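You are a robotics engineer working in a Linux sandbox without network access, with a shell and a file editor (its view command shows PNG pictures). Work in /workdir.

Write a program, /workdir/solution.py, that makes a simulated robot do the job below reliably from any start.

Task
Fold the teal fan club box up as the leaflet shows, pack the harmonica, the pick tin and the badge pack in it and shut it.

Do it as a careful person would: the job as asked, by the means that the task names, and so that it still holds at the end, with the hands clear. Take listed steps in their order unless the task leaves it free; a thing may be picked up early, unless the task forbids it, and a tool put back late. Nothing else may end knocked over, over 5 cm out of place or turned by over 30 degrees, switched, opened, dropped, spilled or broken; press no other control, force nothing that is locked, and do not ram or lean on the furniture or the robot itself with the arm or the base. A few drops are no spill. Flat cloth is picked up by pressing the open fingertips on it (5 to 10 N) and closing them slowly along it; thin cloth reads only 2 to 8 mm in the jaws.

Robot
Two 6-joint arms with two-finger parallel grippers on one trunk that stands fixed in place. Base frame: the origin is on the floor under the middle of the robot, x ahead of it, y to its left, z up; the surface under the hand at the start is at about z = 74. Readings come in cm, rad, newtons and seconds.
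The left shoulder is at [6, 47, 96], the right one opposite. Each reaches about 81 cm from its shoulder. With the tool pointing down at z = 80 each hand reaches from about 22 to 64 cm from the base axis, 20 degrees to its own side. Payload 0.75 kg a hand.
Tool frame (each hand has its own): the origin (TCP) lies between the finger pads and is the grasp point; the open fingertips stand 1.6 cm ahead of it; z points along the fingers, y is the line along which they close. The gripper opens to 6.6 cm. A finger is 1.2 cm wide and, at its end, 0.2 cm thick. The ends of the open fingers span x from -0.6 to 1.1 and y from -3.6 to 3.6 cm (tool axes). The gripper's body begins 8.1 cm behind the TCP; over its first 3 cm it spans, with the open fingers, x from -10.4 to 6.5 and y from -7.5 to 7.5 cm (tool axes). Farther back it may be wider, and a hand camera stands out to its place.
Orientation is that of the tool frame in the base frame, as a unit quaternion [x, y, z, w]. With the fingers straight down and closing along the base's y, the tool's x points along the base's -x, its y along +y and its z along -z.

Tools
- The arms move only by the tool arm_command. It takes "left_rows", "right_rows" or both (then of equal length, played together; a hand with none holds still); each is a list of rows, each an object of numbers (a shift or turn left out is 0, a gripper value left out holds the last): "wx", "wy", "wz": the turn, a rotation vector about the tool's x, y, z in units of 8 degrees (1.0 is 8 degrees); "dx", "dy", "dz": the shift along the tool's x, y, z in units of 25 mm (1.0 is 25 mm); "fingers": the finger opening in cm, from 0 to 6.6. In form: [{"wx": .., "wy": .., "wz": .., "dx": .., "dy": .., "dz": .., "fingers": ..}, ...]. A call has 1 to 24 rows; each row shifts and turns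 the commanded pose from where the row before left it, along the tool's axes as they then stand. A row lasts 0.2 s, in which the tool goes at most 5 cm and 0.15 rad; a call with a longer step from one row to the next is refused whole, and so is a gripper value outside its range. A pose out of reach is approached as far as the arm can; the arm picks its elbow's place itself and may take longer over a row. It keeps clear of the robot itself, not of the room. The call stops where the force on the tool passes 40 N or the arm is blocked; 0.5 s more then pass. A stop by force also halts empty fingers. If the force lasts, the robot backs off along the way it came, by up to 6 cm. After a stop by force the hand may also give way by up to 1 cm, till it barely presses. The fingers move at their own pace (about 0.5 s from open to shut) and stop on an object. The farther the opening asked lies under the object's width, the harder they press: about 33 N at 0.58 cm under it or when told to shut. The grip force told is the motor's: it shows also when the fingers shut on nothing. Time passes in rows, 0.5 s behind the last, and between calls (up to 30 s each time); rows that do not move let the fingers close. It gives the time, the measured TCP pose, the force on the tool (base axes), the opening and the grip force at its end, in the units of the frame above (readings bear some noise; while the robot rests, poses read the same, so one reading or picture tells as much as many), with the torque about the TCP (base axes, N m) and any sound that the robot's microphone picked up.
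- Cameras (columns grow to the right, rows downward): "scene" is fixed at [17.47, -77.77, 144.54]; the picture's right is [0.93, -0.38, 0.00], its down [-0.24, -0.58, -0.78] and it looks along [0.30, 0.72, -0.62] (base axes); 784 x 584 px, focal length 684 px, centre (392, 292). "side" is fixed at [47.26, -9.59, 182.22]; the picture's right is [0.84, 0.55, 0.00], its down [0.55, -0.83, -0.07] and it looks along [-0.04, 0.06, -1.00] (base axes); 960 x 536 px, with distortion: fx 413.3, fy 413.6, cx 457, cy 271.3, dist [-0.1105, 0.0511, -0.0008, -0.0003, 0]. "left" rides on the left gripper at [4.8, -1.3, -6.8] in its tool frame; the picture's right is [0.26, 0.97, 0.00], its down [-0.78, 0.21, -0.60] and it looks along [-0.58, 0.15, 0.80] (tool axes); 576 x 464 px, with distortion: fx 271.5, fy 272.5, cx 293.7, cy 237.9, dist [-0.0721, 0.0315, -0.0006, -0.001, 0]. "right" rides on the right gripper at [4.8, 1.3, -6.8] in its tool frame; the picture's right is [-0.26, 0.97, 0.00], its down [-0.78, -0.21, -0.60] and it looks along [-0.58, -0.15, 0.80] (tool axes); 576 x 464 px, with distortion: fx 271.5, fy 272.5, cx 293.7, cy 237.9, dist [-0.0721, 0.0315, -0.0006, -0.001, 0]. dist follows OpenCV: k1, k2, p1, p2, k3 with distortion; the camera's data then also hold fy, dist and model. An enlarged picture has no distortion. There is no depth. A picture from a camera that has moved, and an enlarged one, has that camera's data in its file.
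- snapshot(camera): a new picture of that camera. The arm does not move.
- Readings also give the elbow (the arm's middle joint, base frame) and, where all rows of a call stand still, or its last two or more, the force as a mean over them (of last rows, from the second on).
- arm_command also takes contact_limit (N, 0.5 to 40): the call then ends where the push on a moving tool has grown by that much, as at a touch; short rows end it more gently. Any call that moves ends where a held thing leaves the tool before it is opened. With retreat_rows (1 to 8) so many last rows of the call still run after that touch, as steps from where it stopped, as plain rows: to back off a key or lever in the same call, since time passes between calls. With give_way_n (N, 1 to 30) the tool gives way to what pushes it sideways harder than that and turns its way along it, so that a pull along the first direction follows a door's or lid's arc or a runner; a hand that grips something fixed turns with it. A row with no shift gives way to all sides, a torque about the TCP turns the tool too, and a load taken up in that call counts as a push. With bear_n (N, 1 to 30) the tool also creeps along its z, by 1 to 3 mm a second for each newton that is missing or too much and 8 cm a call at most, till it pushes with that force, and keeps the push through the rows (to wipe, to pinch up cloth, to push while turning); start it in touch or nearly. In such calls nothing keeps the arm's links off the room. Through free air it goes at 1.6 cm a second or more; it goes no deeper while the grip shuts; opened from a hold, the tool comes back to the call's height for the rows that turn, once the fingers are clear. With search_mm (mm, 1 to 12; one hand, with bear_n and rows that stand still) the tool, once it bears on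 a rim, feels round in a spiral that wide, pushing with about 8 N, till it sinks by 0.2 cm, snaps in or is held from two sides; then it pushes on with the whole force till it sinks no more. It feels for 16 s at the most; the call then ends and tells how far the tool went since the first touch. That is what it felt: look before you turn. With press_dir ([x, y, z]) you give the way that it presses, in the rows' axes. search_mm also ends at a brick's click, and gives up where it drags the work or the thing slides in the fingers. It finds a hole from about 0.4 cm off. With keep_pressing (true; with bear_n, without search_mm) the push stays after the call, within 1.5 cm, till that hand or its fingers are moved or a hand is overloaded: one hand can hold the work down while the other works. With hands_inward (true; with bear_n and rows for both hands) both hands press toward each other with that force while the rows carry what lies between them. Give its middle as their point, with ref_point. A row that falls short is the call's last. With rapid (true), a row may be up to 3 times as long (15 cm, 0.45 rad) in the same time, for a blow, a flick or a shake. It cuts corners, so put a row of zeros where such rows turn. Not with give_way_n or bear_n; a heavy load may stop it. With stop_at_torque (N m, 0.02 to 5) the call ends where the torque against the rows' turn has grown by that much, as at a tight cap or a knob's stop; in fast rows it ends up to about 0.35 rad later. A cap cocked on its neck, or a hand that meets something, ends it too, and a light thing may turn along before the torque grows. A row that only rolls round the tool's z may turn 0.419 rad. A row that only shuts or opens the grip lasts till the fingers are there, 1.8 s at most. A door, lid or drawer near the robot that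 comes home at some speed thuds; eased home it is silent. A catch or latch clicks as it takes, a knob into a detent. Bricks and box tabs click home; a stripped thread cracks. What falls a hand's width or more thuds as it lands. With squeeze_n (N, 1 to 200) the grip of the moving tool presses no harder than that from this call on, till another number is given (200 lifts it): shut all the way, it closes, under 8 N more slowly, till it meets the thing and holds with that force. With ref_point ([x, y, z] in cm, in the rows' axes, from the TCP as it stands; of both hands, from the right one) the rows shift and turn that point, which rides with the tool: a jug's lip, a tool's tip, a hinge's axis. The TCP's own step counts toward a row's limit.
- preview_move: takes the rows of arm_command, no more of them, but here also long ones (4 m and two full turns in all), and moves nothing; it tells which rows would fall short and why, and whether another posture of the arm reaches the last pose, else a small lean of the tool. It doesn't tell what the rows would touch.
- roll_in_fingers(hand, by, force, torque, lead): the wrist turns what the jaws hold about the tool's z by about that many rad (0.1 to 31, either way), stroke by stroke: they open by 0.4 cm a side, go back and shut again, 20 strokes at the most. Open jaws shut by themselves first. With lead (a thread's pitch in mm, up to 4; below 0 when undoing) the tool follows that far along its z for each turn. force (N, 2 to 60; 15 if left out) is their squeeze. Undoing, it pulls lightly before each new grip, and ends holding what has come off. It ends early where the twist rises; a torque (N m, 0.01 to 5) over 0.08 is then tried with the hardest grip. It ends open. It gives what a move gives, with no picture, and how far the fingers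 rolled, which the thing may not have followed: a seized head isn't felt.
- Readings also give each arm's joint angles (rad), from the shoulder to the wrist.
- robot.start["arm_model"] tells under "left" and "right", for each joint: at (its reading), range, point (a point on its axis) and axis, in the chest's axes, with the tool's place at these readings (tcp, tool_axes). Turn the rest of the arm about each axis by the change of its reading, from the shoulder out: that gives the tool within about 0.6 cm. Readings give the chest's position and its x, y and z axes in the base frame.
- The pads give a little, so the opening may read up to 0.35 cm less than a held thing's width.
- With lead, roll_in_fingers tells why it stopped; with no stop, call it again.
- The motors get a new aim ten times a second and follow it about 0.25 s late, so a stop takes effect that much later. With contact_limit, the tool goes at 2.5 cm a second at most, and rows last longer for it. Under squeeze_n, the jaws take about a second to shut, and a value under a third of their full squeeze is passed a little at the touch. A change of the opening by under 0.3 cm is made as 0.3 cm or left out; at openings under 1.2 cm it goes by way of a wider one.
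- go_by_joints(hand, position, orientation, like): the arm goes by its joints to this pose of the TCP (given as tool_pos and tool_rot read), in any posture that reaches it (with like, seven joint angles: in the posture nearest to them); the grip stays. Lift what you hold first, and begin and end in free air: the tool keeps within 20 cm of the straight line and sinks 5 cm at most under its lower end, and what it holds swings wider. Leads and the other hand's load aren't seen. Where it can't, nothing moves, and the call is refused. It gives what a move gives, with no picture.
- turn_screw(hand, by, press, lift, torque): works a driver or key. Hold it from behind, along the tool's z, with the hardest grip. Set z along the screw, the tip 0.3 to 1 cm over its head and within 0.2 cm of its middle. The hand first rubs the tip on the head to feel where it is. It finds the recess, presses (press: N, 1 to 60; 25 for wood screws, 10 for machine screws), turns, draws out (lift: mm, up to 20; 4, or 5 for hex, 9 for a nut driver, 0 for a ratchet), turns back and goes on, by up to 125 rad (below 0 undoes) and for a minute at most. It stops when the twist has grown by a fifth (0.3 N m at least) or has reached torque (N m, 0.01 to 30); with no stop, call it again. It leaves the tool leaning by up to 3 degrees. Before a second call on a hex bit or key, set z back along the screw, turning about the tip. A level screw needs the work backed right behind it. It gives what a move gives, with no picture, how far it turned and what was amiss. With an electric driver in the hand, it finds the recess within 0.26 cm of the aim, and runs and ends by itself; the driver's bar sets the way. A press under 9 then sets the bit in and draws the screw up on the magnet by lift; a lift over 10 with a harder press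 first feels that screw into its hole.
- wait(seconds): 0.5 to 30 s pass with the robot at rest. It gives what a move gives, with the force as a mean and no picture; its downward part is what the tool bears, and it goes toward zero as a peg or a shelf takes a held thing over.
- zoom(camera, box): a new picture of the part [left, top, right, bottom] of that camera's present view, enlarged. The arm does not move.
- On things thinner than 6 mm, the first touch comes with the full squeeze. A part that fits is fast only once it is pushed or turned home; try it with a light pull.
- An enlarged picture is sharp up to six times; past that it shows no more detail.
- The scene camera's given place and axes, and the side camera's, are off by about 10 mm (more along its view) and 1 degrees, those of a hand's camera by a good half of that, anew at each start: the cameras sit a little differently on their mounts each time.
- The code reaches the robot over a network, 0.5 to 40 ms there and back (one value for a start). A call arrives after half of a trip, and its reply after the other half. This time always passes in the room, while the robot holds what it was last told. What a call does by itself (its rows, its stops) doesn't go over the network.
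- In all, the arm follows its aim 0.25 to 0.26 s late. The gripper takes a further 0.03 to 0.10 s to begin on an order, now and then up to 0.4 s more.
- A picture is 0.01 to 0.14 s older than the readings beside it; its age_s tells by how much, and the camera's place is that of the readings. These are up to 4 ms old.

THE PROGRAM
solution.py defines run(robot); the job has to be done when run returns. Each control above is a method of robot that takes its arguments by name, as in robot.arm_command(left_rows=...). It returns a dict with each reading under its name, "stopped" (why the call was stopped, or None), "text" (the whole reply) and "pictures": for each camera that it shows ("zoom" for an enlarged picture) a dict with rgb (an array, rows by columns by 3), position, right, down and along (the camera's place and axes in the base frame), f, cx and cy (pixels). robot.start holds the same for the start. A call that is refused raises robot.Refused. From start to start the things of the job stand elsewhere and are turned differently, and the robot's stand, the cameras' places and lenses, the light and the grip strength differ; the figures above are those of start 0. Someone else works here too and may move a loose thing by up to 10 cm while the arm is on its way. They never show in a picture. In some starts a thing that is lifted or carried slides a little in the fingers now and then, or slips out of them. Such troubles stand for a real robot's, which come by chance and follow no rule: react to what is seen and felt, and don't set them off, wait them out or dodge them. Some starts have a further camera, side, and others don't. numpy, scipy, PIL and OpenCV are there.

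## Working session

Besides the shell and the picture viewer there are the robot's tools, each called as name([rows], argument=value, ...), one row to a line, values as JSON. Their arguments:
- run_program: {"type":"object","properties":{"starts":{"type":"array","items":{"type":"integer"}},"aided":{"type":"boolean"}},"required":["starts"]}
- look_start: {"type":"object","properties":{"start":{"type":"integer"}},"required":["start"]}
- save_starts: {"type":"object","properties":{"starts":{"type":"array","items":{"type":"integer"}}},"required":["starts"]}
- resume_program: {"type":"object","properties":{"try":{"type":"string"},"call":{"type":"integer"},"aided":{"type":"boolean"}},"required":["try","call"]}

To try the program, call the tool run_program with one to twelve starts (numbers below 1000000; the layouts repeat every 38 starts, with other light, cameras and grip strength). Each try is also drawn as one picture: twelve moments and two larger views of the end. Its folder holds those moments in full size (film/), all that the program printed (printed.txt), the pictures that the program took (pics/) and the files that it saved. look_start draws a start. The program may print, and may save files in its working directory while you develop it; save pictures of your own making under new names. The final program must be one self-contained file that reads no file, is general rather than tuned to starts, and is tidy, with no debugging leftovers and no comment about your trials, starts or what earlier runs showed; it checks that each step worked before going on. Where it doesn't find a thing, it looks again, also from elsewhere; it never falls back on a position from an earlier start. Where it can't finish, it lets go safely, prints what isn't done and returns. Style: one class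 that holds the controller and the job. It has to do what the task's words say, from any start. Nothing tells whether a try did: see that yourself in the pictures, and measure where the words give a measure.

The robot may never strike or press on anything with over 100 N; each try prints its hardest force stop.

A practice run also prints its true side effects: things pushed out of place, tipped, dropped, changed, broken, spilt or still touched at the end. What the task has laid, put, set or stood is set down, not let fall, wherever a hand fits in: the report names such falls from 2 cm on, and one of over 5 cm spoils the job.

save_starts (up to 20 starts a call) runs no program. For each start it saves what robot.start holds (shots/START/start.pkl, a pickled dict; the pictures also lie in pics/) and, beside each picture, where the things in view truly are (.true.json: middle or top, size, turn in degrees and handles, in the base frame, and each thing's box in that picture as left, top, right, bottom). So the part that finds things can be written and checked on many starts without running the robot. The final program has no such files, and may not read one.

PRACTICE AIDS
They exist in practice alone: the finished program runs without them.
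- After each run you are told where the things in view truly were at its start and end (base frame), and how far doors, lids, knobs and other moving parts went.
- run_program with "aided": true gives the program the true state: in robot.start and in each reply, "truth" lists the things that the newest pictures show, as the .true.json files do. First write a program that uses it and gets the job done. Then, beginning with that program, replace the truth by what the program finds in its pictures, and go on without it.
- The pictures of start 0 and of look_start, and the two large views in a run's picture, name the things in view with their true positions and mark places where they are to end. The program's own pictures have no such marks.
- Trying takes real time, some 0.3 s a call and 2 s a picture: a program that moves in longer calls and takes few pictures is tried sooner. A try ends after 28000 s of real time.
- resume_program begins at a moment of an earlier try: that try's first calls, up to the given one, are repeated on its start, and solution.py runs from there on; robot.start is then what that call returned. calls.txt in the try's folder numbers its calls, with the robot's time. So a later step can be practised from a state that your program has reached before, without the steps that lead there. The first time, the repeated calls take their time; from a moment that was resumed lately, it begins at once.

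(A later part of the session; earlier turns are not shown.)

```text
truly, at the start (base frame, cm): teal fan club box middle [46.3, -14.4, 74.1], turned -169.0 degrees; harmonica middle [54.4, 25.7, 75.8], turned -105.0 degrees; teal fan club box inside top [46.4, -14.6, 74.3], turned -169.0 degrees; pick tin middle [62.2, 23.6, 75.8], turned -105.0 degrees; badge pack middle [71.3, 21.1, 75.9], turned -105.0 degrees; teal fan club box right side middle [35.9, -16.5, 74.1], turned to -0.0 degrees (shut 90.0, open 0.0); teal fan club box right front ear middle [33.7, -5.5, 74.1], turned to -0.0 degrees (shut 90.0, open 0.0); teal fan club box front wall middle [44.1, -3.4, 74.1], turned to -0.0 degrees (shut 90.0, open 0.0); teal fan club box right back ear middle [38.1, -27.4, 74.1], turned to 0.0 degrees (shut 90.0, open 0.0); teal fan club box wall top middle [43.6, -0.6, 74.1], turned to -0.0 degrees (shut 90.0, open 0.0); teal fan club box inner wall middle [43.0, 2.1, 74.1], turned to 0.0 degrees (shut 90.0, open 0.0); teal fan club box back wall middle [48.5, -25.4, 74.1], turned to -0.0 degrees (shut 90.0, open 0.0); teal fan club box left side middle [56.8, -12.3, 74.1], turned to -0.0 degrees (shut 90.0, open 0.0); teal fan club box left front ear middle [54.6, -1.3, 74.1], turned to -0.0 degrees (shut 90.0, open 0.0); teal fan club box right lid wing middle [41.2, -38.0, 74.1], turned to 0.0 degrees (shut 90.0, open 0.0); teal fan club box left back ear middle [58.9, -23.2, 74.1], turned to 0.0 degrees (shut 90.0, open 0.0)
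truly, at the end (base frame, cm): teal fan club box middle [35.8, -9.7, 74.1], turned -179.0 degrees; harmonica middle [35.5, -14.6, 75.2], turned 0.0 degrees; teal fan club box inside top [35.8, -9.9, 74.3], turned -179.0 degrees; pick tin middle [32.6, -8.2, 75.2], turned 92.0 degrees; badge pack middle [39.0, -7.6, 75.3], turned -89.0 degrees; teal fan club box right back ear middle [30.5, -18.2, 76.7], turned to 89.4 degrees (shut 90.0, open 0.0); teal fan club box back wall middle [35.9, -18.5, 76.7], turned to 87.3 degrees (shut 90.0, open 0.0); teal fan club box left back ear middle [41.3, -18.0, 76.7], turned to 89.4 degrees (shut 90.0, open 0.0); teal fan club box lid middle [35.8, -10.5, 79.4], turned to 90.6 degrees (shut 90.0, open 0.0); teal fan club box right lid wing middle [28.1, -10.2, 77.5], turned to 91.8 degrees (shut 90.0, open 0.0); teal fan club box right side middle [27.6, -9.9, 76.7], turned to 89.3 degrees (shut 90.0, open 0.0); teal fan club box left lid wing middle [43.4, -9.9, 77.5], turned to 90.5 degrees (shut 90.0, open 0.0); teal fan club box left side middle [43.9, -9.6, 76.7], turned to 89.3 degrees (shut 90.0, open 0.0); teal fan club box wall top middle [35.6, -1.4, 79.2], turned to 89.4 degrees (shut 90.0, open 0.0); teal fan club box lid flap middle [35.6, -2.2, 77.7], turned to 88.6 degrees (shut 90.0, open 0.0); teal fan club box inner wall middle [35.6, -1.8, 76.7], turned to 89.8 degrees (shut 90.0, open 0.0)
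truly, parts that move: teal fan club box right side turns from 90 (shut) to 0 (open) degrees: -0 at the start, -0 to 144.1 on the way, 89.3 at the end; teal fan club box right front ear turns from 90 (shut) to 0 (open) degrees: -0 at the start, -22.1 to 134.1 on the way, 89.6 at the end; teal fan club box front wall turns from 90 (shut) to 0 (open) degrees: -0 at the start, -1.7 to 94.9 on the way, 89.4 at the end; teal fan club box right back ear turns from 90 (shut) to 0 (open) degrees: 0 at the start, -22.1 to 136.8 on the way, 89.4 at the end; teal fan club box wall top turns from 90 (shut) to 0 (open) degrees: -0 at the start, -3.7 to 93.9 on the way, 89.4 at the end; teal fan club box inner wall turns from 90 (shut) to 0 (open) degrees: 0 at the start, -0.5 to 122.8 on the way, 89.8 at the end; teal fan club box back wall turns from 90 (shut) to 0 (open) degrees: -0 at the start, -1.2 to 90.5 on the way, 87.3 at the end; teal fan club box left side turns from 90 (shut) to 0 (open) degrees: -0 at the start, -0 to 137.6 on the way, 89.3 at the end
pack the harmonica: the fingers did not get down beside the harmonica

start 149: the program ran to its end; ended at 1776 s after 1036 calls; force stops 2, the hardest at 44 N; side effects: none; picture: runs/083_start149/film.png
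truly, at the start (base frame, cm): teal fan club box middle [44.9, -11.3, 74.1], turned 162.0 degrees; harmonica middle [34.4, 23.4, 75.8], turned 9.0 degrees; teal fan club box inside top [44.9, -11.5, 74.3], turned 162.0 degrees; pick tin middle [33.1, 31.3, 75.8], turned 9.0 degrees; badge pack middle [31.5, 40.7, 75.9], turned 9.0 degrees; teal fan club box right side middle [34.8, -8.0, 74.1], turned to -0.0 degrees (shut 90.0, open 0.0); teal fan club box right back ear middle [31.3, -18.6, 74.1], turned to 0.0 degrees (shut 90.0, open 0.0); teal fan club box right front ear middle [38.3, 2.7, 74.1], turned to -0.0 degrees (shut 90.0, open 0.0); picking board middle [32.8, 32.8, 74.4], turned 9.0 degrees; teal fan club box back wall middle [41.4, -22.0, 74.1], turned to -0.0 degrees (shut 90.0, open 0.0); teal fan club box front wall middle [48.4, -0.7, 74.1], turned to -0.0 degrees (shut 90.0, open 0.0); teal fan club box wall top middle [49.3, 2.0, 74.1], turned to -0.0 degrees (shut 90.0, open 0.0); teal fan club box inner wall middle [50.2, 4.6, 74.1], turned to 0.0 degrees (shut 90.0, open 0.0); teal fan club box right lid wing middle [28.8, -29.4, 74.1], turned to 0.0 degrees (shut 90.0, open 0.0); teal fan club box left side middle [55.0, -14.7, 74.1], turned to -0.0 degrees (shut 90.0, open 0.0); teal fan club box lid middle [38.1, -32.1, 74.1], turned to 0.0 degrees (shut 90.0, open 0.0)
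truly, at the end (base frame, cm): teal fan club box middle [34.8, -9.5, 74.1], turned -180.0 degrees; harmonica middle [34.1, -14.6, 75.2], turned 180.0 degrees; teal fan club box inside top [34.8, -9.7, 74.3], turned -180.0 degrees; pick tin middle [31.5, -7.7, 75.2], turned 92.0 degrees; badge pack middle [38.0, -7.2, 75.3], turned 91.0 degrees; picking board middle [32.9, 32.8, 74.4], turned 9.0 degrees; teal fan club box right back ear middle [29.4, -17.9, 76.7], turned to 89.4 degrees (shut 90.0, open 0.0); teal fan club box back wall middle [34.8, -18.3, 76.7], turned to 87.3 degrees (shut 90.0, open 0.0); teal fan club box left back ear middle [40.2, -17.8, 76.7], turned to 89.4 degrees (shut 90.0, open 0.0); teal fan club box lid middle [34.8, -10.2, 79.5], turned to 90.4 degrees (shut 90.0, open 0.0); teal fan club box right lid wing middle [27.0, -9.9, 77.5], turned to 89.6 degrees (shut 90.0, open 0.0); teal fan club box right side middle [26.6, -9.5, 76.7], turned to 89.2 degrees (shut 90.0, open 0.0); teal fan club box left lid wing middle [42.4, -9.8, 77.5], turned to 92.3 degrees (shut 90.0, open 0.0); teal fan club box left side middle [42.9, -9.5, 76.7], turned to 89.2 degrees (shut 90.0, open 0.0); teal fan club box wall top middle [34.7, -1.2, 79.2], turned to 89.3 degrees (shut 90.0, open 0.0); teal fan club box lid flap middle [34.7, -2.0, 77.7], turned to 88.8 degrees (shut 90.0, open 0.0)
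truly, parts that move: teal fan club box right side turns from 90 (shut) to 0 (open) degrees: -0 at the start, -0 to 141.6 on the way, 89.2 at the end; teal fan club box right back ear turns from 90 (shut) to 0 (open) degrees: 0 at the start, -14.5 to 138.6 on the way, 89.4 at the end; teal fan club box right front ear turns from 90 (shut) to 0 (open) degrees: -0 at the start, -14.6 to 137.1 on the way, 89.6 at the end; teal fan club box back wall turns from 90 (shut) to 0 (open) degrees: -0 at the start, -0.8 to 90.5 on the way, 87.3 at the end; teal fan club box front wall turns from 90 (shut) to 0 (open) degrees: -0 at the start, -1.8 to 94 on the way, 89.4 at the end; teal fan club box wall top turns from 90 (shut) to 0 (open) degrees: -0 at the start, -1 to 93.9 on the way, 89.3 at the end; teal fan club box inner wall turns from 90 (shut) to 0 (open) degrees: 0 at the start, -0.4 to 123.8 on the way, 89.9 at the end; teal fan club box right lid wing turns from 90 (shut) to 0 (open) degrees: 0 at the start, 0 to 151.2 on the way, 89.6 at the end

start 150: the program ran to its end; ended at 1503 s after 886 calls; force stops 1, the hardest at 40 N; side effects: none; picture: runs/083_start150/film.png
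truly, at the start (base frame, cm): teal fan club box middle [35.1, -15.6, 74.1], turned 154.0 degrees; harmonica middle [31.4, 25.8, 75.8], turned -110.0 degrees; teal fan club box inside top [35.0, -15.8, 74.3], turned 154.0 degrees; pick tin middle [39.0, 23.1, 75.8], turned -110.0 degrees; badge pack middle [47.9, 19.8, 75.9], turned -110.0 degrees; teal fan club box right side middle [25.5, -11.0, 74.1], turned to -0.0 degrees (shut 90.0, open 0.0); teal fan club box front wall middle [40.0, -5.6, 74.1], turned to -0.0 degrees (shut 90.0, open 0.0); teal fan club box right front ear middle [30.4, -0.9, 74.1], turned to -0.0 degrees (shut 90.0, open 0.0); teal fan club box wall top middle [41.2, -3.0, 74.1], turned to -0.0 degrees (shut 90.0, open 0.0); picking board middle [40.4, 22.6, 74.4], turned -110.0 degrees; teal fan club box left side middle [44.7, -20.3, 74.1], turned to -0.0 degrees (shut 90.0, open 0.0); teal fan club box back wall middle [30.2, -25.7, 74.1], turned to -0.0 degrees (shut 90.0, open 0.0); teal fan club box inner wall middle [42.4, -0.5, 74.1], turned to -0.0 degrees (shut 90.0, open 0.0); teal fan club box right back ear middle [20.6, -21.0, 74.1], turned to 0.0 degrees (shut 90.0, open 0.0); teal fan club box left front ear middle [49.6, -10.2, 74.1], turned to -0.0 degrees (shut 90.0, open 0.0); teal fan club box left back ear middle [39.8, -30.3, 74.1], turned to 0.0 degrees (shut 90.0, open 0.0)
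truly, at the end (base frame, cm): teal fan club box middle [35.4, -9.4, 74.1], turned 179.0 degrees; harmonica middle [34.9, -14.6, 75.2], turned 178.0 degrees; teal fan club box inside top [35.3, -9.6, 74.3], turned 179.0 degrees; pick tin middle [32.1, -7.8, 75.2], turned -85.0 degrees; badge pack middle [38.6, -7.4, 75.3], turned -91.0 degrees; teal fan club box right back ear middle [29.9, -17.7, 76.7], turned to 89.4 degrees (shut 90.0, open 0.0); teal fan club box back wall middle [35.2, -18.2, 76.7], turned to 87.3 degrees (shut 90.0, open 0.0); picking board middle [40.4, 22.5, 74.4], turned -110.0 degrees; teal fan club box left back ear middle [40.6, -17.8, 76.7], turned to 89.4 degrees (shut 90.0, open 0.0); teal fan club box lid middle [35.3, -10.2, 79.5], turned to 90.0 degrees (shut 90.0, open 0.0); teal fan club box right lid wing middle [27.7, -9.6, 77.6], turned to 91.5 degrees (shut 90.0, open 0.0); teal fan club box right side middle [27.2, -9.3, 76.7], turned to 89.4 degrees (shut 90.0, open 0.0); teal fan club box left lid wing middle [42.9, -9.8, 77.6], turned to 94.0 degrees (shut 90.0, open 0.0); teal fan club box left side middle [43.5, -9.5, 76.7], turned to 89.4 degrees (shut 90.0, open 0.0); teal fan club box wall top middle [35.5, -1.1, 79.1], turned to 90.6 degrees (shut 90.0, open 0.0); teal fan club box lid flap middle [35.5, -1.9, 77.9], turned to 89.1 degrees (shut 90.0, open 0.0)
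truly, parts that move: teal fan club box right side turns from 90 (shut) to 0 (open) degrees: -0 at the start, -0 to 140.1 on the way, 89.4 at the end; teal fan club box front wall turns from 90 (shut) to 0 (open) degrees: -0 at the start, -1.8 to 98 on the way, 89.4 at the end; teal fan club box right front ear turns from 90 (shut) to 0 (open) degrees: -0 at the start, -11.6 to 137.2 on the way, 89.6 at the end; teal fan club box wall top turns from 90 (shut) to 0 (open) degrees: -0 at the start, -3.9 to 93.9 on the way, 90.6 at the end; teal fan club box left side turns from 90 (shut) to 0 (open) degrees: -0 at the start, -0 to 143.8 on the way, 89.4 at the end; teal fan club box back wall turns from 90 (shut) to 0 (open) degrees: -0 at the start, -1.5 to 90.5 on the way, 87.3 at the end; teal fan club box inner wall turns from 90 (shut) to 0 (open) degrees: -0 at the start, -0.5 to 123.1 on the way, 88.6 at the end; teal fan club box right back ear turns from 90 (shut) to 0 (open) degrees: 0 at the start, -11.5 to 139.8 on the way, 89.4 at the end

start 151: the program ran to its end; ended at 1502 s after 877 calls; force stops 1, the hardest at 41 N; side effects: none; picture: runs/083_start151/film.png
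truly, at the start (base frame, cm): teal fan club box middle [45.4, -16.7, 74.1], turned 153.0 degrees; harmonica middle [66.7, 18.0, 75.8], turned 91.0 degrees; teal fan club box inside top [45.3, -16.8, 74.3], turned 153.0 degrees; pick tin middle [58.7, 17.8, 75.8], turned 91.0 degrees; badge pack middle [49.2, 17.6, 75.9], turned 91.0 degrees; teal fan club box right side middle [35.9, -11.8, 74.1], turned to -0.0 degrees (shut 90.0, open 0.0); teal fan club box right front ear middle [41.0, -1.8, 74.1], turned to -0.0 degrees (shut 90.0, open 0.0); teal fan club box right back ear middle [30.9, -21.7, 74.1], turned to 0.0 degrees (shut 90.0, open 0.0); teal fan club box front wall middle [50.5, -6.7, 74.1], turned to -0.0 degrees (shut 90.0, open 0.0); picking board middle [57.2, 17.8, 74.4], turned 91.0 degrees; teal fan club box wall top middle [51.8, -4.2, 74.1], turned to -0.0 degrees (shut 90.0, open 0.0); teal fan club box back wall middle [40.3, -26.6, 74.1], turned to -0.0 degrees (shut 90.0, open 0.0); teal fan club box inner wall middle [53.1, -1.7, 74.1], turned to -0.0 degrees (shut 90.0, open 0.0); teal fan club box left side middle [54.9, -21.6, 74.1], turned to -0.0 degrees (shut 90.0, open 0.0); teal fan club box right lid wing middle [26.7, -32.0, 74.1], turned to 0.0 degrees (shut 90.0, open 0.0); teal fan club box left front ear middle [60.0, -11.5, 74.1], turned to -0.0 degrees (shut 90.0, open 0.0)
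truly, at the end (base frame, cm): teal fan club box middle [35.6, -9.2, 74.1], turned -180.0 degrees; harmonica middle [34.6, -13.6, 75.2], turned -179.0 degrees; teal fan club box inside top [35.6, -9.4, 74.3], turned -180.0 degrees; pick tin middle [32.3, -7.5, 75.2], turned 94.0 degrees; badge pack middle [38.8, -6.8, 75.3], turned 90.0 degrees; teal fan club box right back ear middle [30.2, -17.6, 76.7], turned to 89.4 degrees (shut 90.0, open 0.0); teal fan club box back wall middle [35.6, -18.0, 76.7], turned to 87.3 degrees (shut 90.0, open 0.0); teal fan club box left back ear middle [41.0, -17.5, 76.7], turned to 89.4 degrees (shut 90.0, open 0.0); teal fan club box lid middle [35.6, -9.9, 79.5], turned to 90.3 degrees (shut 90.0, open 0.0); teal fan club box right lid wing middle [27.9, -9.5, 77.6], turned to 91.4 degrees (shut 90.0, open 0.0); teal fan club box right side middle [27.4, -9.2, 76.7], turned to 89.3 degrees (shut 90.0, open 0.0); teal fan club box left lid wing middle [43.3, -9.5, 77.6], turned to 90.8 degrees (shut 90.0, open 0.0); teal fan club box left side middle [43.8, -9.2, 76.7], turned to 89.3 degrees (shut 90.0, open 0.0); teal fan club box wall top middle [35.6, -0.8, 79.2], turned to 89.7 degrees (shut 90.0, open 0.0); teal fan club box lid flap middle [35.6, -1.7, 77.8], turned to 88.8 degrees (shut 90.0, open 0.0); teal fan club box right front ear middle [30.3, -0.9, 76.7], turned to 89.6 degrees (shut 90.0, open 0.0)
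truly, parts that move: teal fan club box right side turns from 90 (shut) to 0 (open) degrees: -0 at the start, -0 to 142.1 on the way, 89.3 at the end; teal fan club box right front ear turns from 90 (shut) to 0 (open) degrees: -0 at the start, -16.7 to 135.7 on the way, 89.6 at the end; teal fan club box right back ear turns from 90 (shut) to 0 (open) degrees: 0 at the start, -16.7 to 139.2 on the way, 89.4 at the end; teal fan club box front wall turns from 90 (shut) to 0 (open) degrees: -0 at the start, -1.7 to 94.1 on the way, 89.4 at the end; teal fan club box wall top turns from 90 (shut) to 0 (open) degrees: -0 at the start, -3.7 to 93.9 on the way, 89.7 at the end; teal fan club box back wall turns from 90 (shut) to 0 (open) degrees: -0 at the start, -1.4 to 90.5 on the way, 87.3 at the end; teal fan club box inner wall turns from 90 (shut) to 0 (open) degrees: -0 at the start, -0.3 to 122.6 on the way, 89.5 at the end; teal fan club box left side turns from 90 (shut) to 0 (open) degrees: -0 at the start, -0 to 144.6 on the way, 89.3 at the end
```

```bash
cd /workdir && cp solution.py solution_v12_final.py.bak && for s in $(seq 140 151); do echo "$s: $(cat runs/083_start$s/printed.txt | tr '\n' '|' | cut -c1-300) thuds $(grep -c -i 'thud\|crack' runs/083_start$s/calls.txt)"; done; ls runs/083_start140/film; ls runs/083_start140/pics | tail -4; head -5 runs/083_start140/calls.txt | cut -c1-200; python3 - <<'E'
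from PIL import Image
import glob
ims=[]
for s in range(140,152):
    f=sorted(glob.glob(f'/workdir/runs/083_start{s}/pics/*right*.png'))[-1]
    ims.append(Image.open(f).convert('RGB').resize((384,309)))
M=Image.new('RGB',(384*4,309*3))
for k,i in enumerate(ims): M.paste(i,(384*(k%4),309*(k//4)))
M.save('/tmp/ends.png')
E
```

```text
140:  thuds 0
141:  thuds 0
142:  thuds 0
143:  thuds 0
144:  thuds 0
145:  thuds 0
146:  thuds 0
147:  thuds 0
148: pack the harmonica: the fingers did not get down beside the harmonica| thuds 0
149:  thuds 0
150:  thuds 0
151:  thuds 0
00_0s.png
01_55s.png
02_108s.png
03_181s.png
04_268s.png
05_399s.png
06_572s.png
07_715s.png
08_885s.png
09_1078s.png
10_1264s.png
11_1519s.png
912_left.json
912_left.png
945_right.json
945_right.png
1 2.5 s go_by_joints
2 3.2 s go_by_joints
3 4.9 s arm_command
4 5.7 s go_by_joints
5 7.0 s arm_command
```

View /tmp/ends.png

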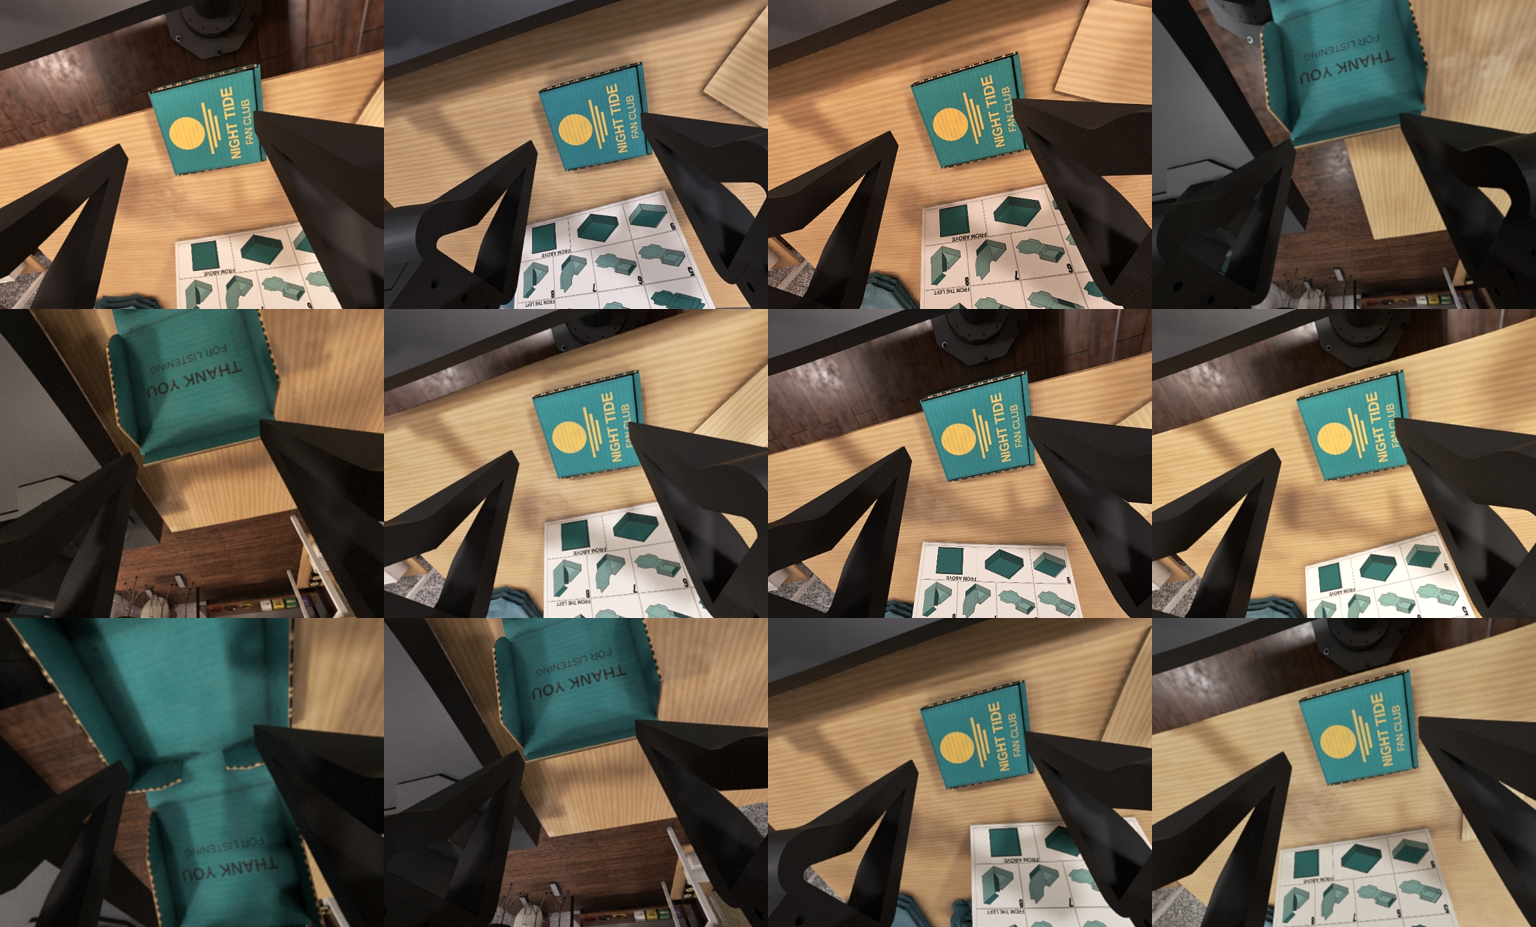

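View /workdir/runs/083_start148/film.png

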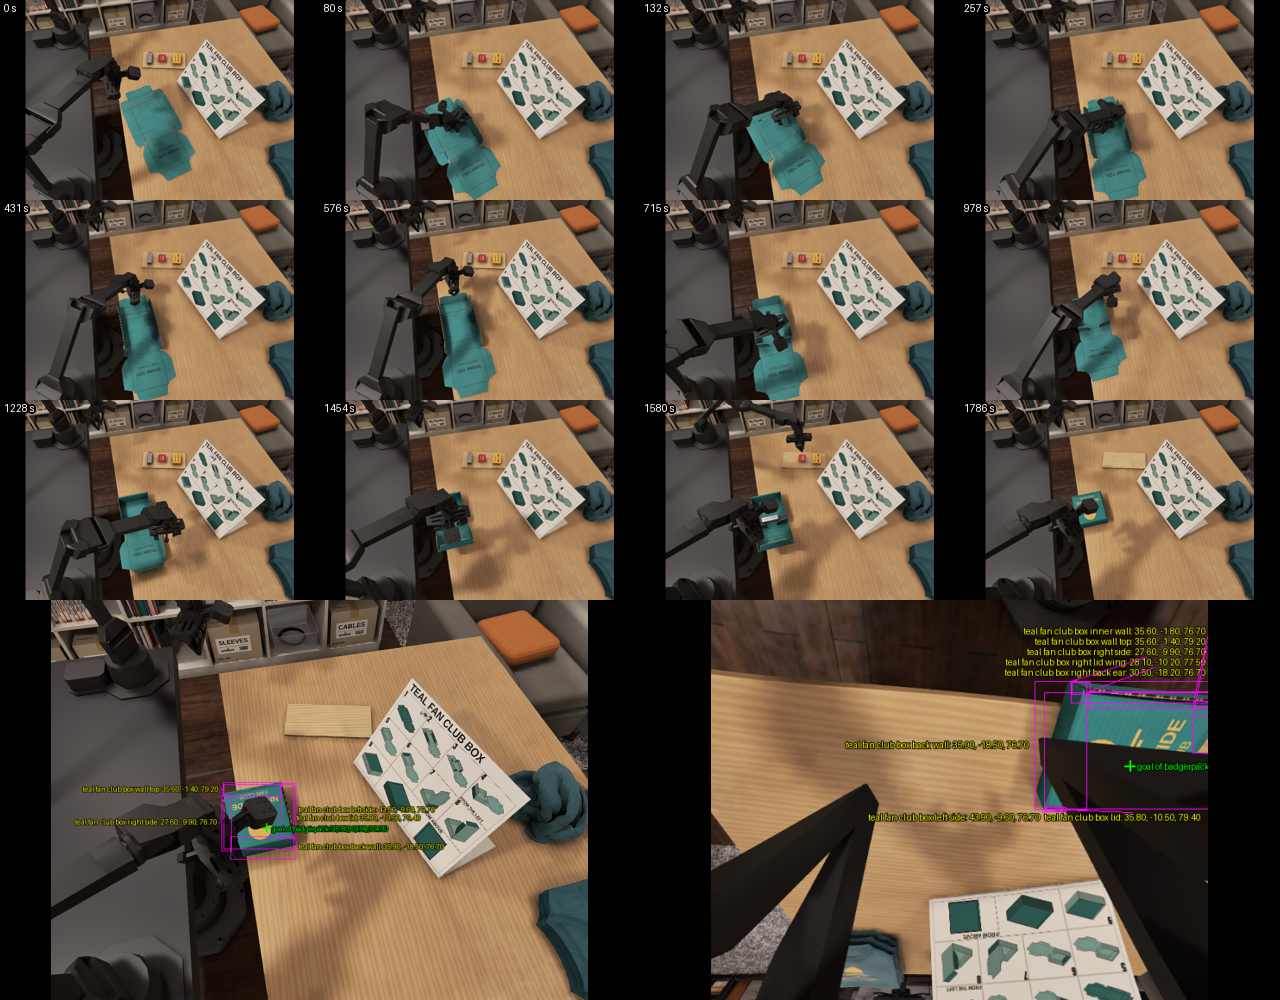

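```bash
cd /workdir && cmp solution.py runs/083_start140/solution.py && echo same_as_tested; python3 - <<'E'
from PIL import Image
import glob,os
ims=[]
for s in range(140,152):
    fs=glob.glob(f'/workdir/runs/083_start{s}/pics/*right*.png')
    f=max(fs,key=lambda p:int(os.path.basename(p).split('_')[0]))
    print(s,os.path.basename(sorted(fs)[-1]),os.path.basename(f))
    ims.append(Image.open(f).convert('RGB').resize((384,309)))
M=Image.new('RGB',(384*4,309*3))
for k,i in enumerate(ims): M.paste(i,(384*(k%4),309*(k//4)))
M.save('/tmp/ends2.png')
E
```

```text
same_as_tested
140 945_right.png 945_right.png
141 943_right.png 943_right.png
142 913_right.png 913_right.png
143 973_right.png 1009_right.png
144 999_right.png 1151_right.png
145 939_right.png 939_right.png
146 927_right.png 927_right.png
147 936_right.png 936_right.png
148 944_right.png 1125_right.png
149 940_right.png 1090_right.png
150 939_right.png 939_right.png
151 930_right.png 930_right.png
```

View /tmp/ends2.png

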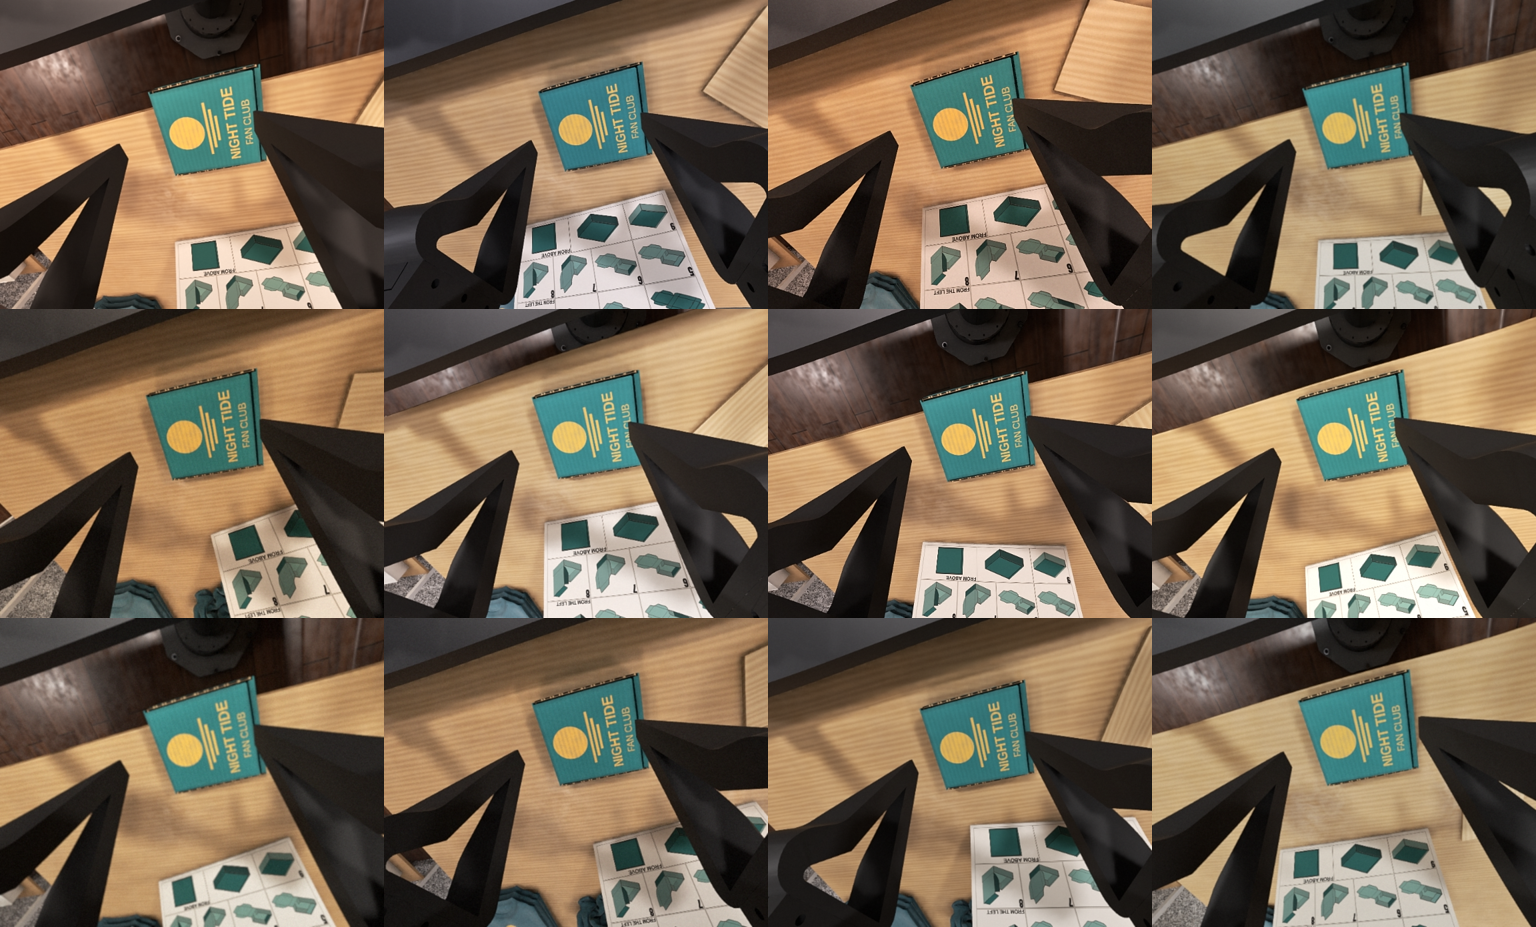

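```bash
cd /workdir && ls pics | head; ls runs | head -5; ls runs/001*/pics 2>/dev/null | head -20; ls /tmp/*leaf* dev/*leaf* 2>/dev/null; find runs -name '*zoom*.png' | head
```

```text
002_start0
003_start3
004_start0
005_start2
005_start9
runs/002_start0/pics/004_zoom.png
runs/002_start0/pics/008_zoom.png
runs/002_start0/pics/005_zoom.png
runs/002_start0/pics/007_zoom.png
runs/002_start0/pics/009_zoom.png
runs/002_start0/pics/001_zoom.png
runs/002_start0/pics/006_zoom.png
runs/002_start0/pics/010_zoom.png
runs/002_start0/pics/003_zoom.png
runs/002_start0/pics/002_zoom.png
```

```bash
cd /workdir && python3 - <<'E'
from PIL import Image
import glob
fs=sorted(glob.glob('runs/002_start0/pics/*zoom.png'))[:10]
ims=[Image.open(f).convert('RGB') for f in fs]
print([i.size for i in ims])
M=Image.new('RGB',(400*4,320*3))
for k,i in enumerate(ims):
    i.thumbnail((400,320)); M.paste(i,(400*(k%4),320*(k//4)))
M.save('/tmp/leaf.png')
E
```

```text
[(784, 584), (784, 584), (784, 584), (784, 584), (784, 584), (784, 584), (576, 461), (576, 461), (960, 538), (960, 538)]
```

View /tmp/leaf.png

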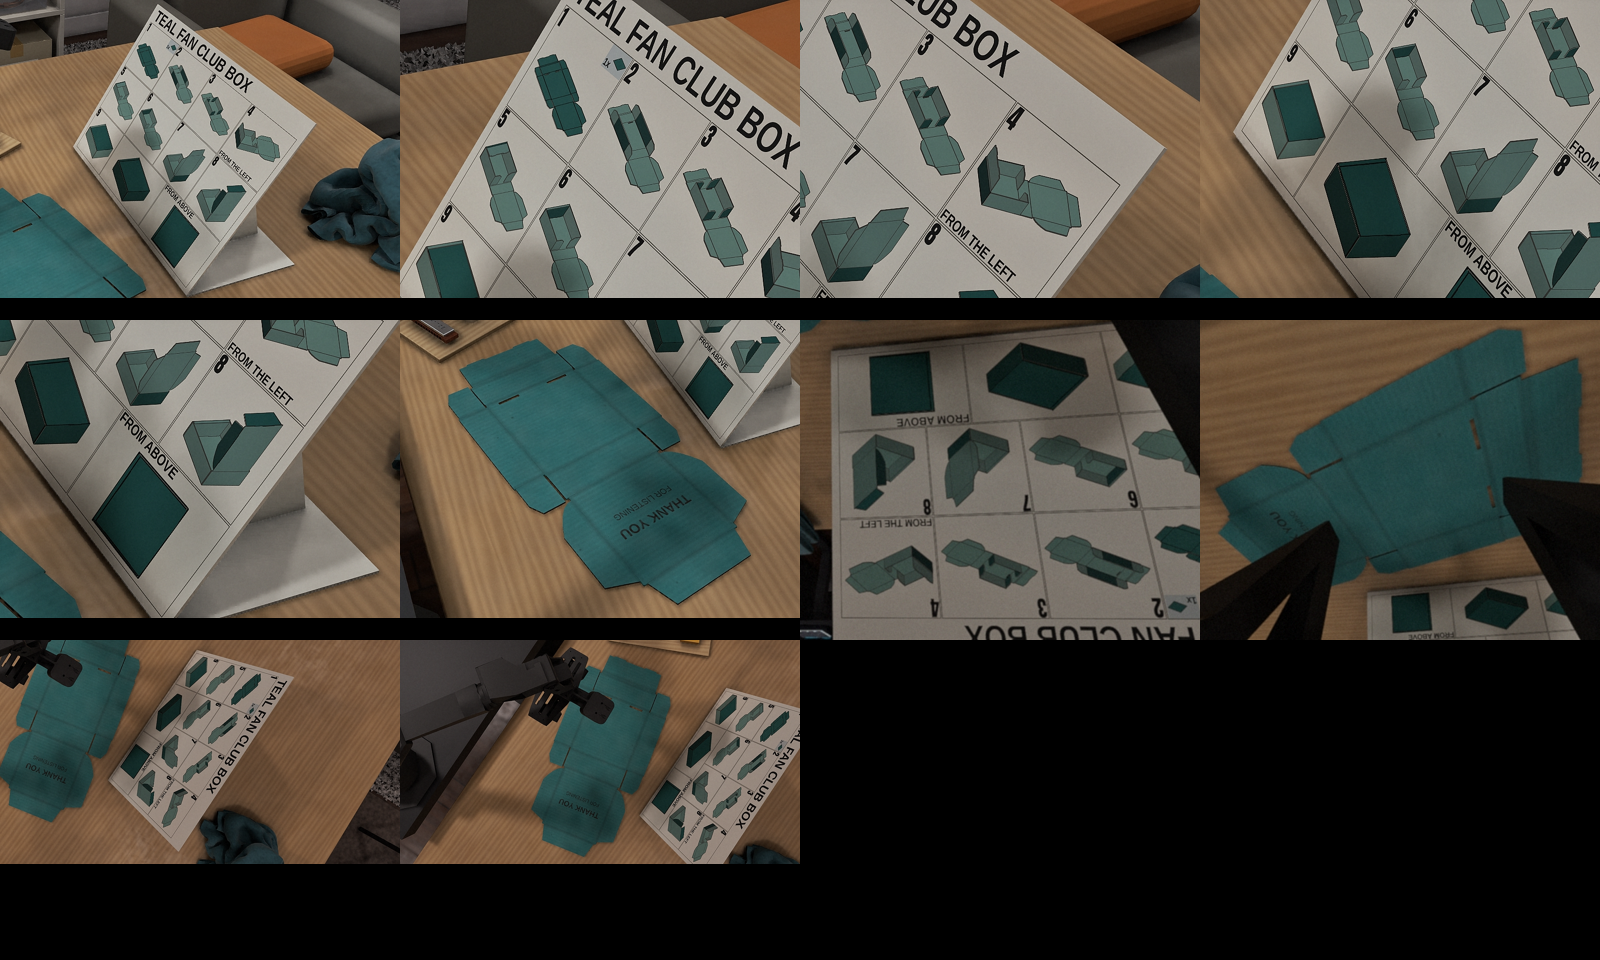

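run_program(starts=[190,191,192,193,194,195,196,197,198,199,200,201], aided=false)

```text
start 190: the program ran to its end; ended at 1416 s after 830 calls; force stops 2, the hardest at 41 N; side effects: none; picture: runs/084_start190/film.png
truly, at the start (base frame, cm): teal fan club box middle [45.3, -9.6, 74.2], turned -168.0 degrees; harmonica middle [32.6, 18.8, 75.8], turned -66.0 degrees; teal fan club box inside top [45.4, -9.8, 74.3], turned -168.0 degrees; pick tin middle [39.9, 22.1, 75.8], turned -66.0 degrees; badge pack middle [48.6, 26.0, 75.9], turned -66.0 degrees; teal fan club box right side middle [34.9, -11.8, 74.2], turned to -0.0 degrees (shut 90.0, open 0.0); teal fan club box right front ear middle [32.6, -0.8, 74.2], turned to -0.0 degrees (shut 90.0, open 0.0); teal fan club box front wall middle [43.1, 1.3, 74.2], turned to -0.0 degrees (shut 90.0, open 0.0); picking board middle [41.3, 22.7, 74.4], turned -66.0 degrees; teal fan club box wall top middle [42.5, 4.1, 74.2], turned to -0.0 degrees (shut 90.0, open 0.0); teal fan club box inner wall middle [41.9, 6.8, 74.2], turned to 0.0 degrees (shut 90.0, open 0.0); teal fan club box right back ear middle [37.2, -22.7, 74.2], turned to -0.0 degrees (shut 90.0, open 0.0); teal fan club box back wall middle [47.6, -20.6, 74.2], turned to -0.1 degrees (shut 90.0, open 0.0); teal fan club box left side middle [55.8, -7.4, 74.2], turned to -0.0 degrees (shut 90.0, open 0.0); teal fan club box left front ear middle [53.5, 3.6, 74.2], turned to -0.0 degrees (shut 90.0, open 0.0); teal fan club box left back ear middle [58.0, -18.3, 74.2], turned to -0.0 degrees (shut 90.0, open 0.0)
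truly, at the end (base frame, cm): teal fan club box middle [35.7, -10.0, 74.1], turned 178.0 degrees; harmonica middle [35.1, -15.1, 75.2], turned -179.0 degrees; teal fan club box inside top [35.7, -10.2, 74.3], turned 178.0 degrees; pick tin middle [32.4, -8.1, 75.2], turned -89.0 degrees; badge pack middle [39.1, -8.2, 75.3], turned -92.0 degrees; teal fan club box right back ear middle [30.0, -18.2, 76.7], turned to 89.4 degrees (shut 90.0, open 0.0); teal fan club box back wall middle [35.3, -18.8, 76.7], turned to 87.3 degrees (shut 90.0, open 0.0); teal fan club box left back ear middle [40.7, -18.6, 76.7], turned to 89.4 degrees (shut 90.0, open 0.0); picking board middle [41.5, 22.6, 74.4], turned -66.0 degrees; teal fan club box lid middle [35.6, -10.8, 79.5], turned to 90.5 degrees (shut 90.0, open 0.0); teal fan club box right lid wing middle [28.0, -10.1, 77.5], turned to 90.9 degrees (shut 90.0, open 0.0); teal fan club box right side middle [27.5, -9.7, 76.7], turned to 89.2 degrees (shut 90.0, open 0.0); teal fan club box left lid wing middle [43.3, -10.7, 77.5], turned to 90.8 degrees (shut 90.0, open 0.0); teal fan club box left side middle [43.9, -10.4, 76.7], turned to 89.3 degrees (shut 90.0, open 0.0); teal fan club box wall top middle [36.0, -1.7, 79.2], turned to 88.4 degrees (shut 90.0, open 0.0); teal fan club box lid flap middle [36.0, -2.5, 77.7], turned to 88.7 degrees (shut 90.0, open 0.0)
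truly, parts that move: teal fan club box right side turns from 90 (shut) to 0 (open) degrees: -0 at the start, -0 to 144.1 on the way, 89.2 at the end; teal fan club box right front ear turns from 90 (shut) to 0 (open) degrees: -0 at the start, -21.9 to 126.6 on the way, 89.6 at the end; teal fan club box front wall turns from 90 (shut) to 0 (open) degrees: -0 at the start, -1.8 to 90.6 on the way, 89.4 at the end; teal fan club box wall top turns from 90 (shut) to 0 (open) degrees: -0 at the start, -3.9 to 94.7 on the way, 88.4 at the end; teal fan club box inner wall turns from 90 (shut) to 0 (open) degrees: 0 at the start, -0.1 to 138.6 on the way, 90.8 at the end; teal fan club box right back ear turns from 90 (shut) to 0 (open) degrees: -0 at the start, -21.9 to 136.7 on the way, 89.4 at the end; teal fan club box back wall turns from 90 (shut) to 0 (open) degrees: -0.1 at the start, -1.5 to 90.5 on the way, 87.3 at the end; teal fan club box left side turns from 90 (shut) to 0 (open) degrees: -0 at the start, -0 to 141 on the way, 89.3 at the end

start 191: the program ran to its end; ended at 1586 s after 918 calls; force stops 4, the hardest at 46 N; side effects: none; picture: runs/084_start191/film.png
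truly, at the start (base frame, cm): teal fan club box middle [48.3, -11.3, 74.1], turned -178.0 degrees; harmonica middle [40.1, 33.4, 75.8], turned -152.0 degrees; teal fan club box inside top [48.3, -11.5, 74.3], turned -178.0 degrees; pick tin middle [43.8, 26.3, 75.8], turned -152.0 degrees; badge pack middle [48.2, 17.9, 75.9], turned -152.0 degrees; teal fan club box right front ear middle [37.2, -0.4, 74.1], turned to -0.0 degrees (shut 90.0, open 0.0); teal fan club box right side middle [37.6, -11.7, 74.1], turned to -0.0 degrees (shut 90.0, open 0.0); teal fan club box front wall middle [47.9, -0.1, 74.1], turned to -0.0 degrees (shut 90.0, open 0.0); teal fan club box wall top middle [47.8, 2.7, 74.1], turned to -0.0 degrees (shut 90.0, open 0.0); teal fan club box right back ear middle [38.0, -22.8, 74.1], turned to 0.0 degrees (shut 90.0, open 0.0); teal fan club box inner wall middle [47.7, 5.5, 74.1], turned to 0.0 degrees (shut 90.0, open 0.0); picking board middle [44.5, 25.0, 74.4], turned -152.0 degrees; teal fan club box back wall middle [48.7, -22.5, 74.1], turned to -0.0 degrees (shut 90.0, open 0.0); teal fan club box left front ear middle [58.5, 0.3, 74.1], turned to -0.0 degrees (shut 90.0, open 0.0); teal fan club box left side middle [58.9, -10.9, 74.1], turned to -0.0 degrees (shut 90.0, open 0.0); teal fan club box right lid wing middle [39.4, -33.8, 74.1], turned to 0.0 degrees (shut 90.0, open 0.0)
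truly, at the end (base frame, cm): teal fan club box middle [35.3, -10.1, 74.1], turned 178.0 degrees; harmonica middle [34.6, -15.3, 75.2], turned -1.0 degrees; teal fan club box inside top [35.3, -10.3, 74.3], turned 178.0 degrees; pick tin middle [32.1, -8.5, 75.2], turned 92.0 degrees; badge pack middle [38.6, -7.7, 75.3], turned 88.0 degrees; teal fan club box right back ear middle [29.6, -18.2, 76.7], turned to 89.4 degrees (shut 90.0, open 0.0); teal fan club box back wall middle [35.0, -18.9, 76.7], turned to 87.4 degrees (shut 90.0, open 0.0); teal fan club box left back ear middle [40.4, -18.6, 76.7], turned to 89.4 degrees (shut 90.0, open 0.0); teal fan club box lid middle [35.3, -10.8, 79.4], turned to 91.2 degrees (shut 90.0, open 0.0); picking board middle [44.5, 25.0, 74.4], turned -152.0 degrees; teal fan club box right lid wing middle [27.7, -10.2, 77.4], turned to 92.7 degrees (shut 90.0, open 0.0); teal fan club box right side middle [27.1, -9.8, 76.7], turned to 89.3 degrees (shut 90.0, open 0.0); teal fan club box left lid wing middle [43.0, -10.7, 77.4], turned to 90.8 degrees (shut 90.0, open 0.0); teal fan club box left side middle [43.5, -10.4, 76.7], turned to 89.3 degrees (shut 90.0, open 0.0); teal fan club box wall top middle [35.6, -1.7, 79.2], turned to 90.1 degrees (shut 90.0, open 0.0); teal fan club box lid flap middle [35.6, -2.6, 77.5], turned to 88.2 degrees (shut 90.0, open 0.0)
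truly, parts that move: teal fan club box right front ear turns from 90 (shut) to 0 (open) degrees: -0 at the start, -10.6 to 137.8 on the way, 89.6 at the end; teal fan club box right side turns from 90 (shut) to 0 (open) degrees: -0 at the start, -0 to 139.7 on the way, 89.3 at the end; teal fan club box front wall turns from 90 (shut) to 0 (open) degrees: -0 at the start, -1.9 to 96.5 on the way, 89.4 at the end; teal fan club box wall top turns from 90 (shut) to 0 (open) degrees: -0 at the start, -4 to 94 on the way, 90.1 at the end; teal fan club box right back ear turns from 90 (shut) to 0 (open) degrees: 0 at the start, -10.5 to 138.4 on the way, 89.4 at the end; teal fan club box inner wall turns from 90 (shut) to 0 (open) degrees: 0 at the start, -0.1 to 125 on the way, 89.1 at the end; teal fan club box back wall turns from 90 (shut) to 0 (open) degrees: -0 at the start, -1.2 to 90.5 on the way, 87.4 at the end; teal fan club box left front ear turns from 90 (shut) to 0 (open) degrees: -0 at the start, -18.1 to 140 on the way, 89.6 at the end

start 192: the program ran to its end; ended at 1478 s after 849 calls; force stops 4, the hardest at 46 N; side effects: none; picture: runs/084_start192/film.png
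truly, at the start (base frame, cm): teal fan club box middle [39.8, -9.8, 74.1], turned 174.0 degrees; harmonica middle [49.1, 19.6, 75.8], turned 95.0 degrees; teal fan club box inside top [39.8, -9.9, 74.3], turned 174.0 degrees; pick tin middle [41.1, 18.9, 75.8], turned 95.0 degrees; badge pack middle [31.6, 18.0, 75.9], turned 95.0 degrees; teal fan club box right side middle [29.2, -8.7, 74.1], turned to -0.0 degrees (shut 90.0, open 0.0); teal fan club box right front ear middle [30.3, 2.5, 74.1], turned to -0.0 degrees (shut 90.0, open 0.0); teal fan club box front wall middle [40.9, 1.4, 74.1], turned to -0.0 degrees (shut 90.0, open 0.0); teal fan club box wall top middle [41.2, 4.2, 74.1], turned to -0.0 degrees (shut 90.0, open 0.0); teal fan club box inner wall middle [41.5, 7.0, 74.1], turned to 0.0 degrees (shut 90.0, open 0.0); teal fan club box right back ear middle [28.1, -19.8, 74.1], turned to 0.0 degrees (shut 90.0, open 0.0); teal fan club box back wall middle [38.7, -20.9, 74.1], turned to -0.0 degrees (shut 90.0, open 0.0); teal fan club box left side middle [50.4, -10.8, 74.1], turned to -0.0 degrees (shut 90.0, open 0.0); teal fan club box left front ear middle [51.5, 0.4, 74.1], turned to -0.0 degrees (shut 90.0, open 0.0); picking board middle [39.6, 18.7, 74.4], turned 95.0 degrees; teal fan club box left back ear middle [49.3, -21.9, 74.1], turned to 0.0 degrees (shut 90.0, open 0.0)
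truly, at the end (base frame, cm): teal fan club box middle [34.7, -9.7, 74.1], turned 178.0 degrees; harmonica middle [34.2, -14.8, 75.2], turned 178.0 degrees; teal fan club box inside top [34.7, -9.9, 74.3], turned 178.0 degrees; pick tin middle [31.8, -7.5, 75.2], turned 90.0 degrees; badge pack middle [38.2, -7.5, 75.3], turned -92.0 degrees; teal fan club box right back ear middle [29.1, -17.9, 76.7], turned to 89.4 degrees (shut 90.0, open 0.0); teal fan club box back wall middle [34.4, -18.5, 76.7], turned to 87.4 degrees (shut 90.0, open 0.0); teal fan club box left back ear middle [39.8, -18.2, 76.7], turned to 89.4 degrees (shut 90.0, open 0.0); teal fan club box lid middle [34.7, -10.4, 79.3], turned to 91.6 degrees (shut 90.0, open 0.0); picking board middle [39.6, 18.7, 74.4], turned 95.0 degrees; teal fan club box right lid wing middle [27.1, -9.8, 77.4], turned to 91.8 degrees (shut 90.0, open 0.0); teal fan club box right side middle [26.5, -9.4, 76.7], turned to 89.2 degrees (shut 90.0, open 0.0); teal fan club box left lid wing middle [42.4, -10.3, 77.4], turned to 90.2 degrees (shut 90.0, open 0.0); teal fan club box left side middle [42.9, -9.9, 76.7], turned to 89.2 degrees (shut 90.0, open 0.0); teal fan club box wall top middle [35.0, -1.3, 79.2], turned to 89.4 degrees (shut 90.0, open 0.0); teal fan club box lid flap middle [34.9, -2.2, 77.4], turned to 87.9 degrees (shut 90.0, open 0.0)
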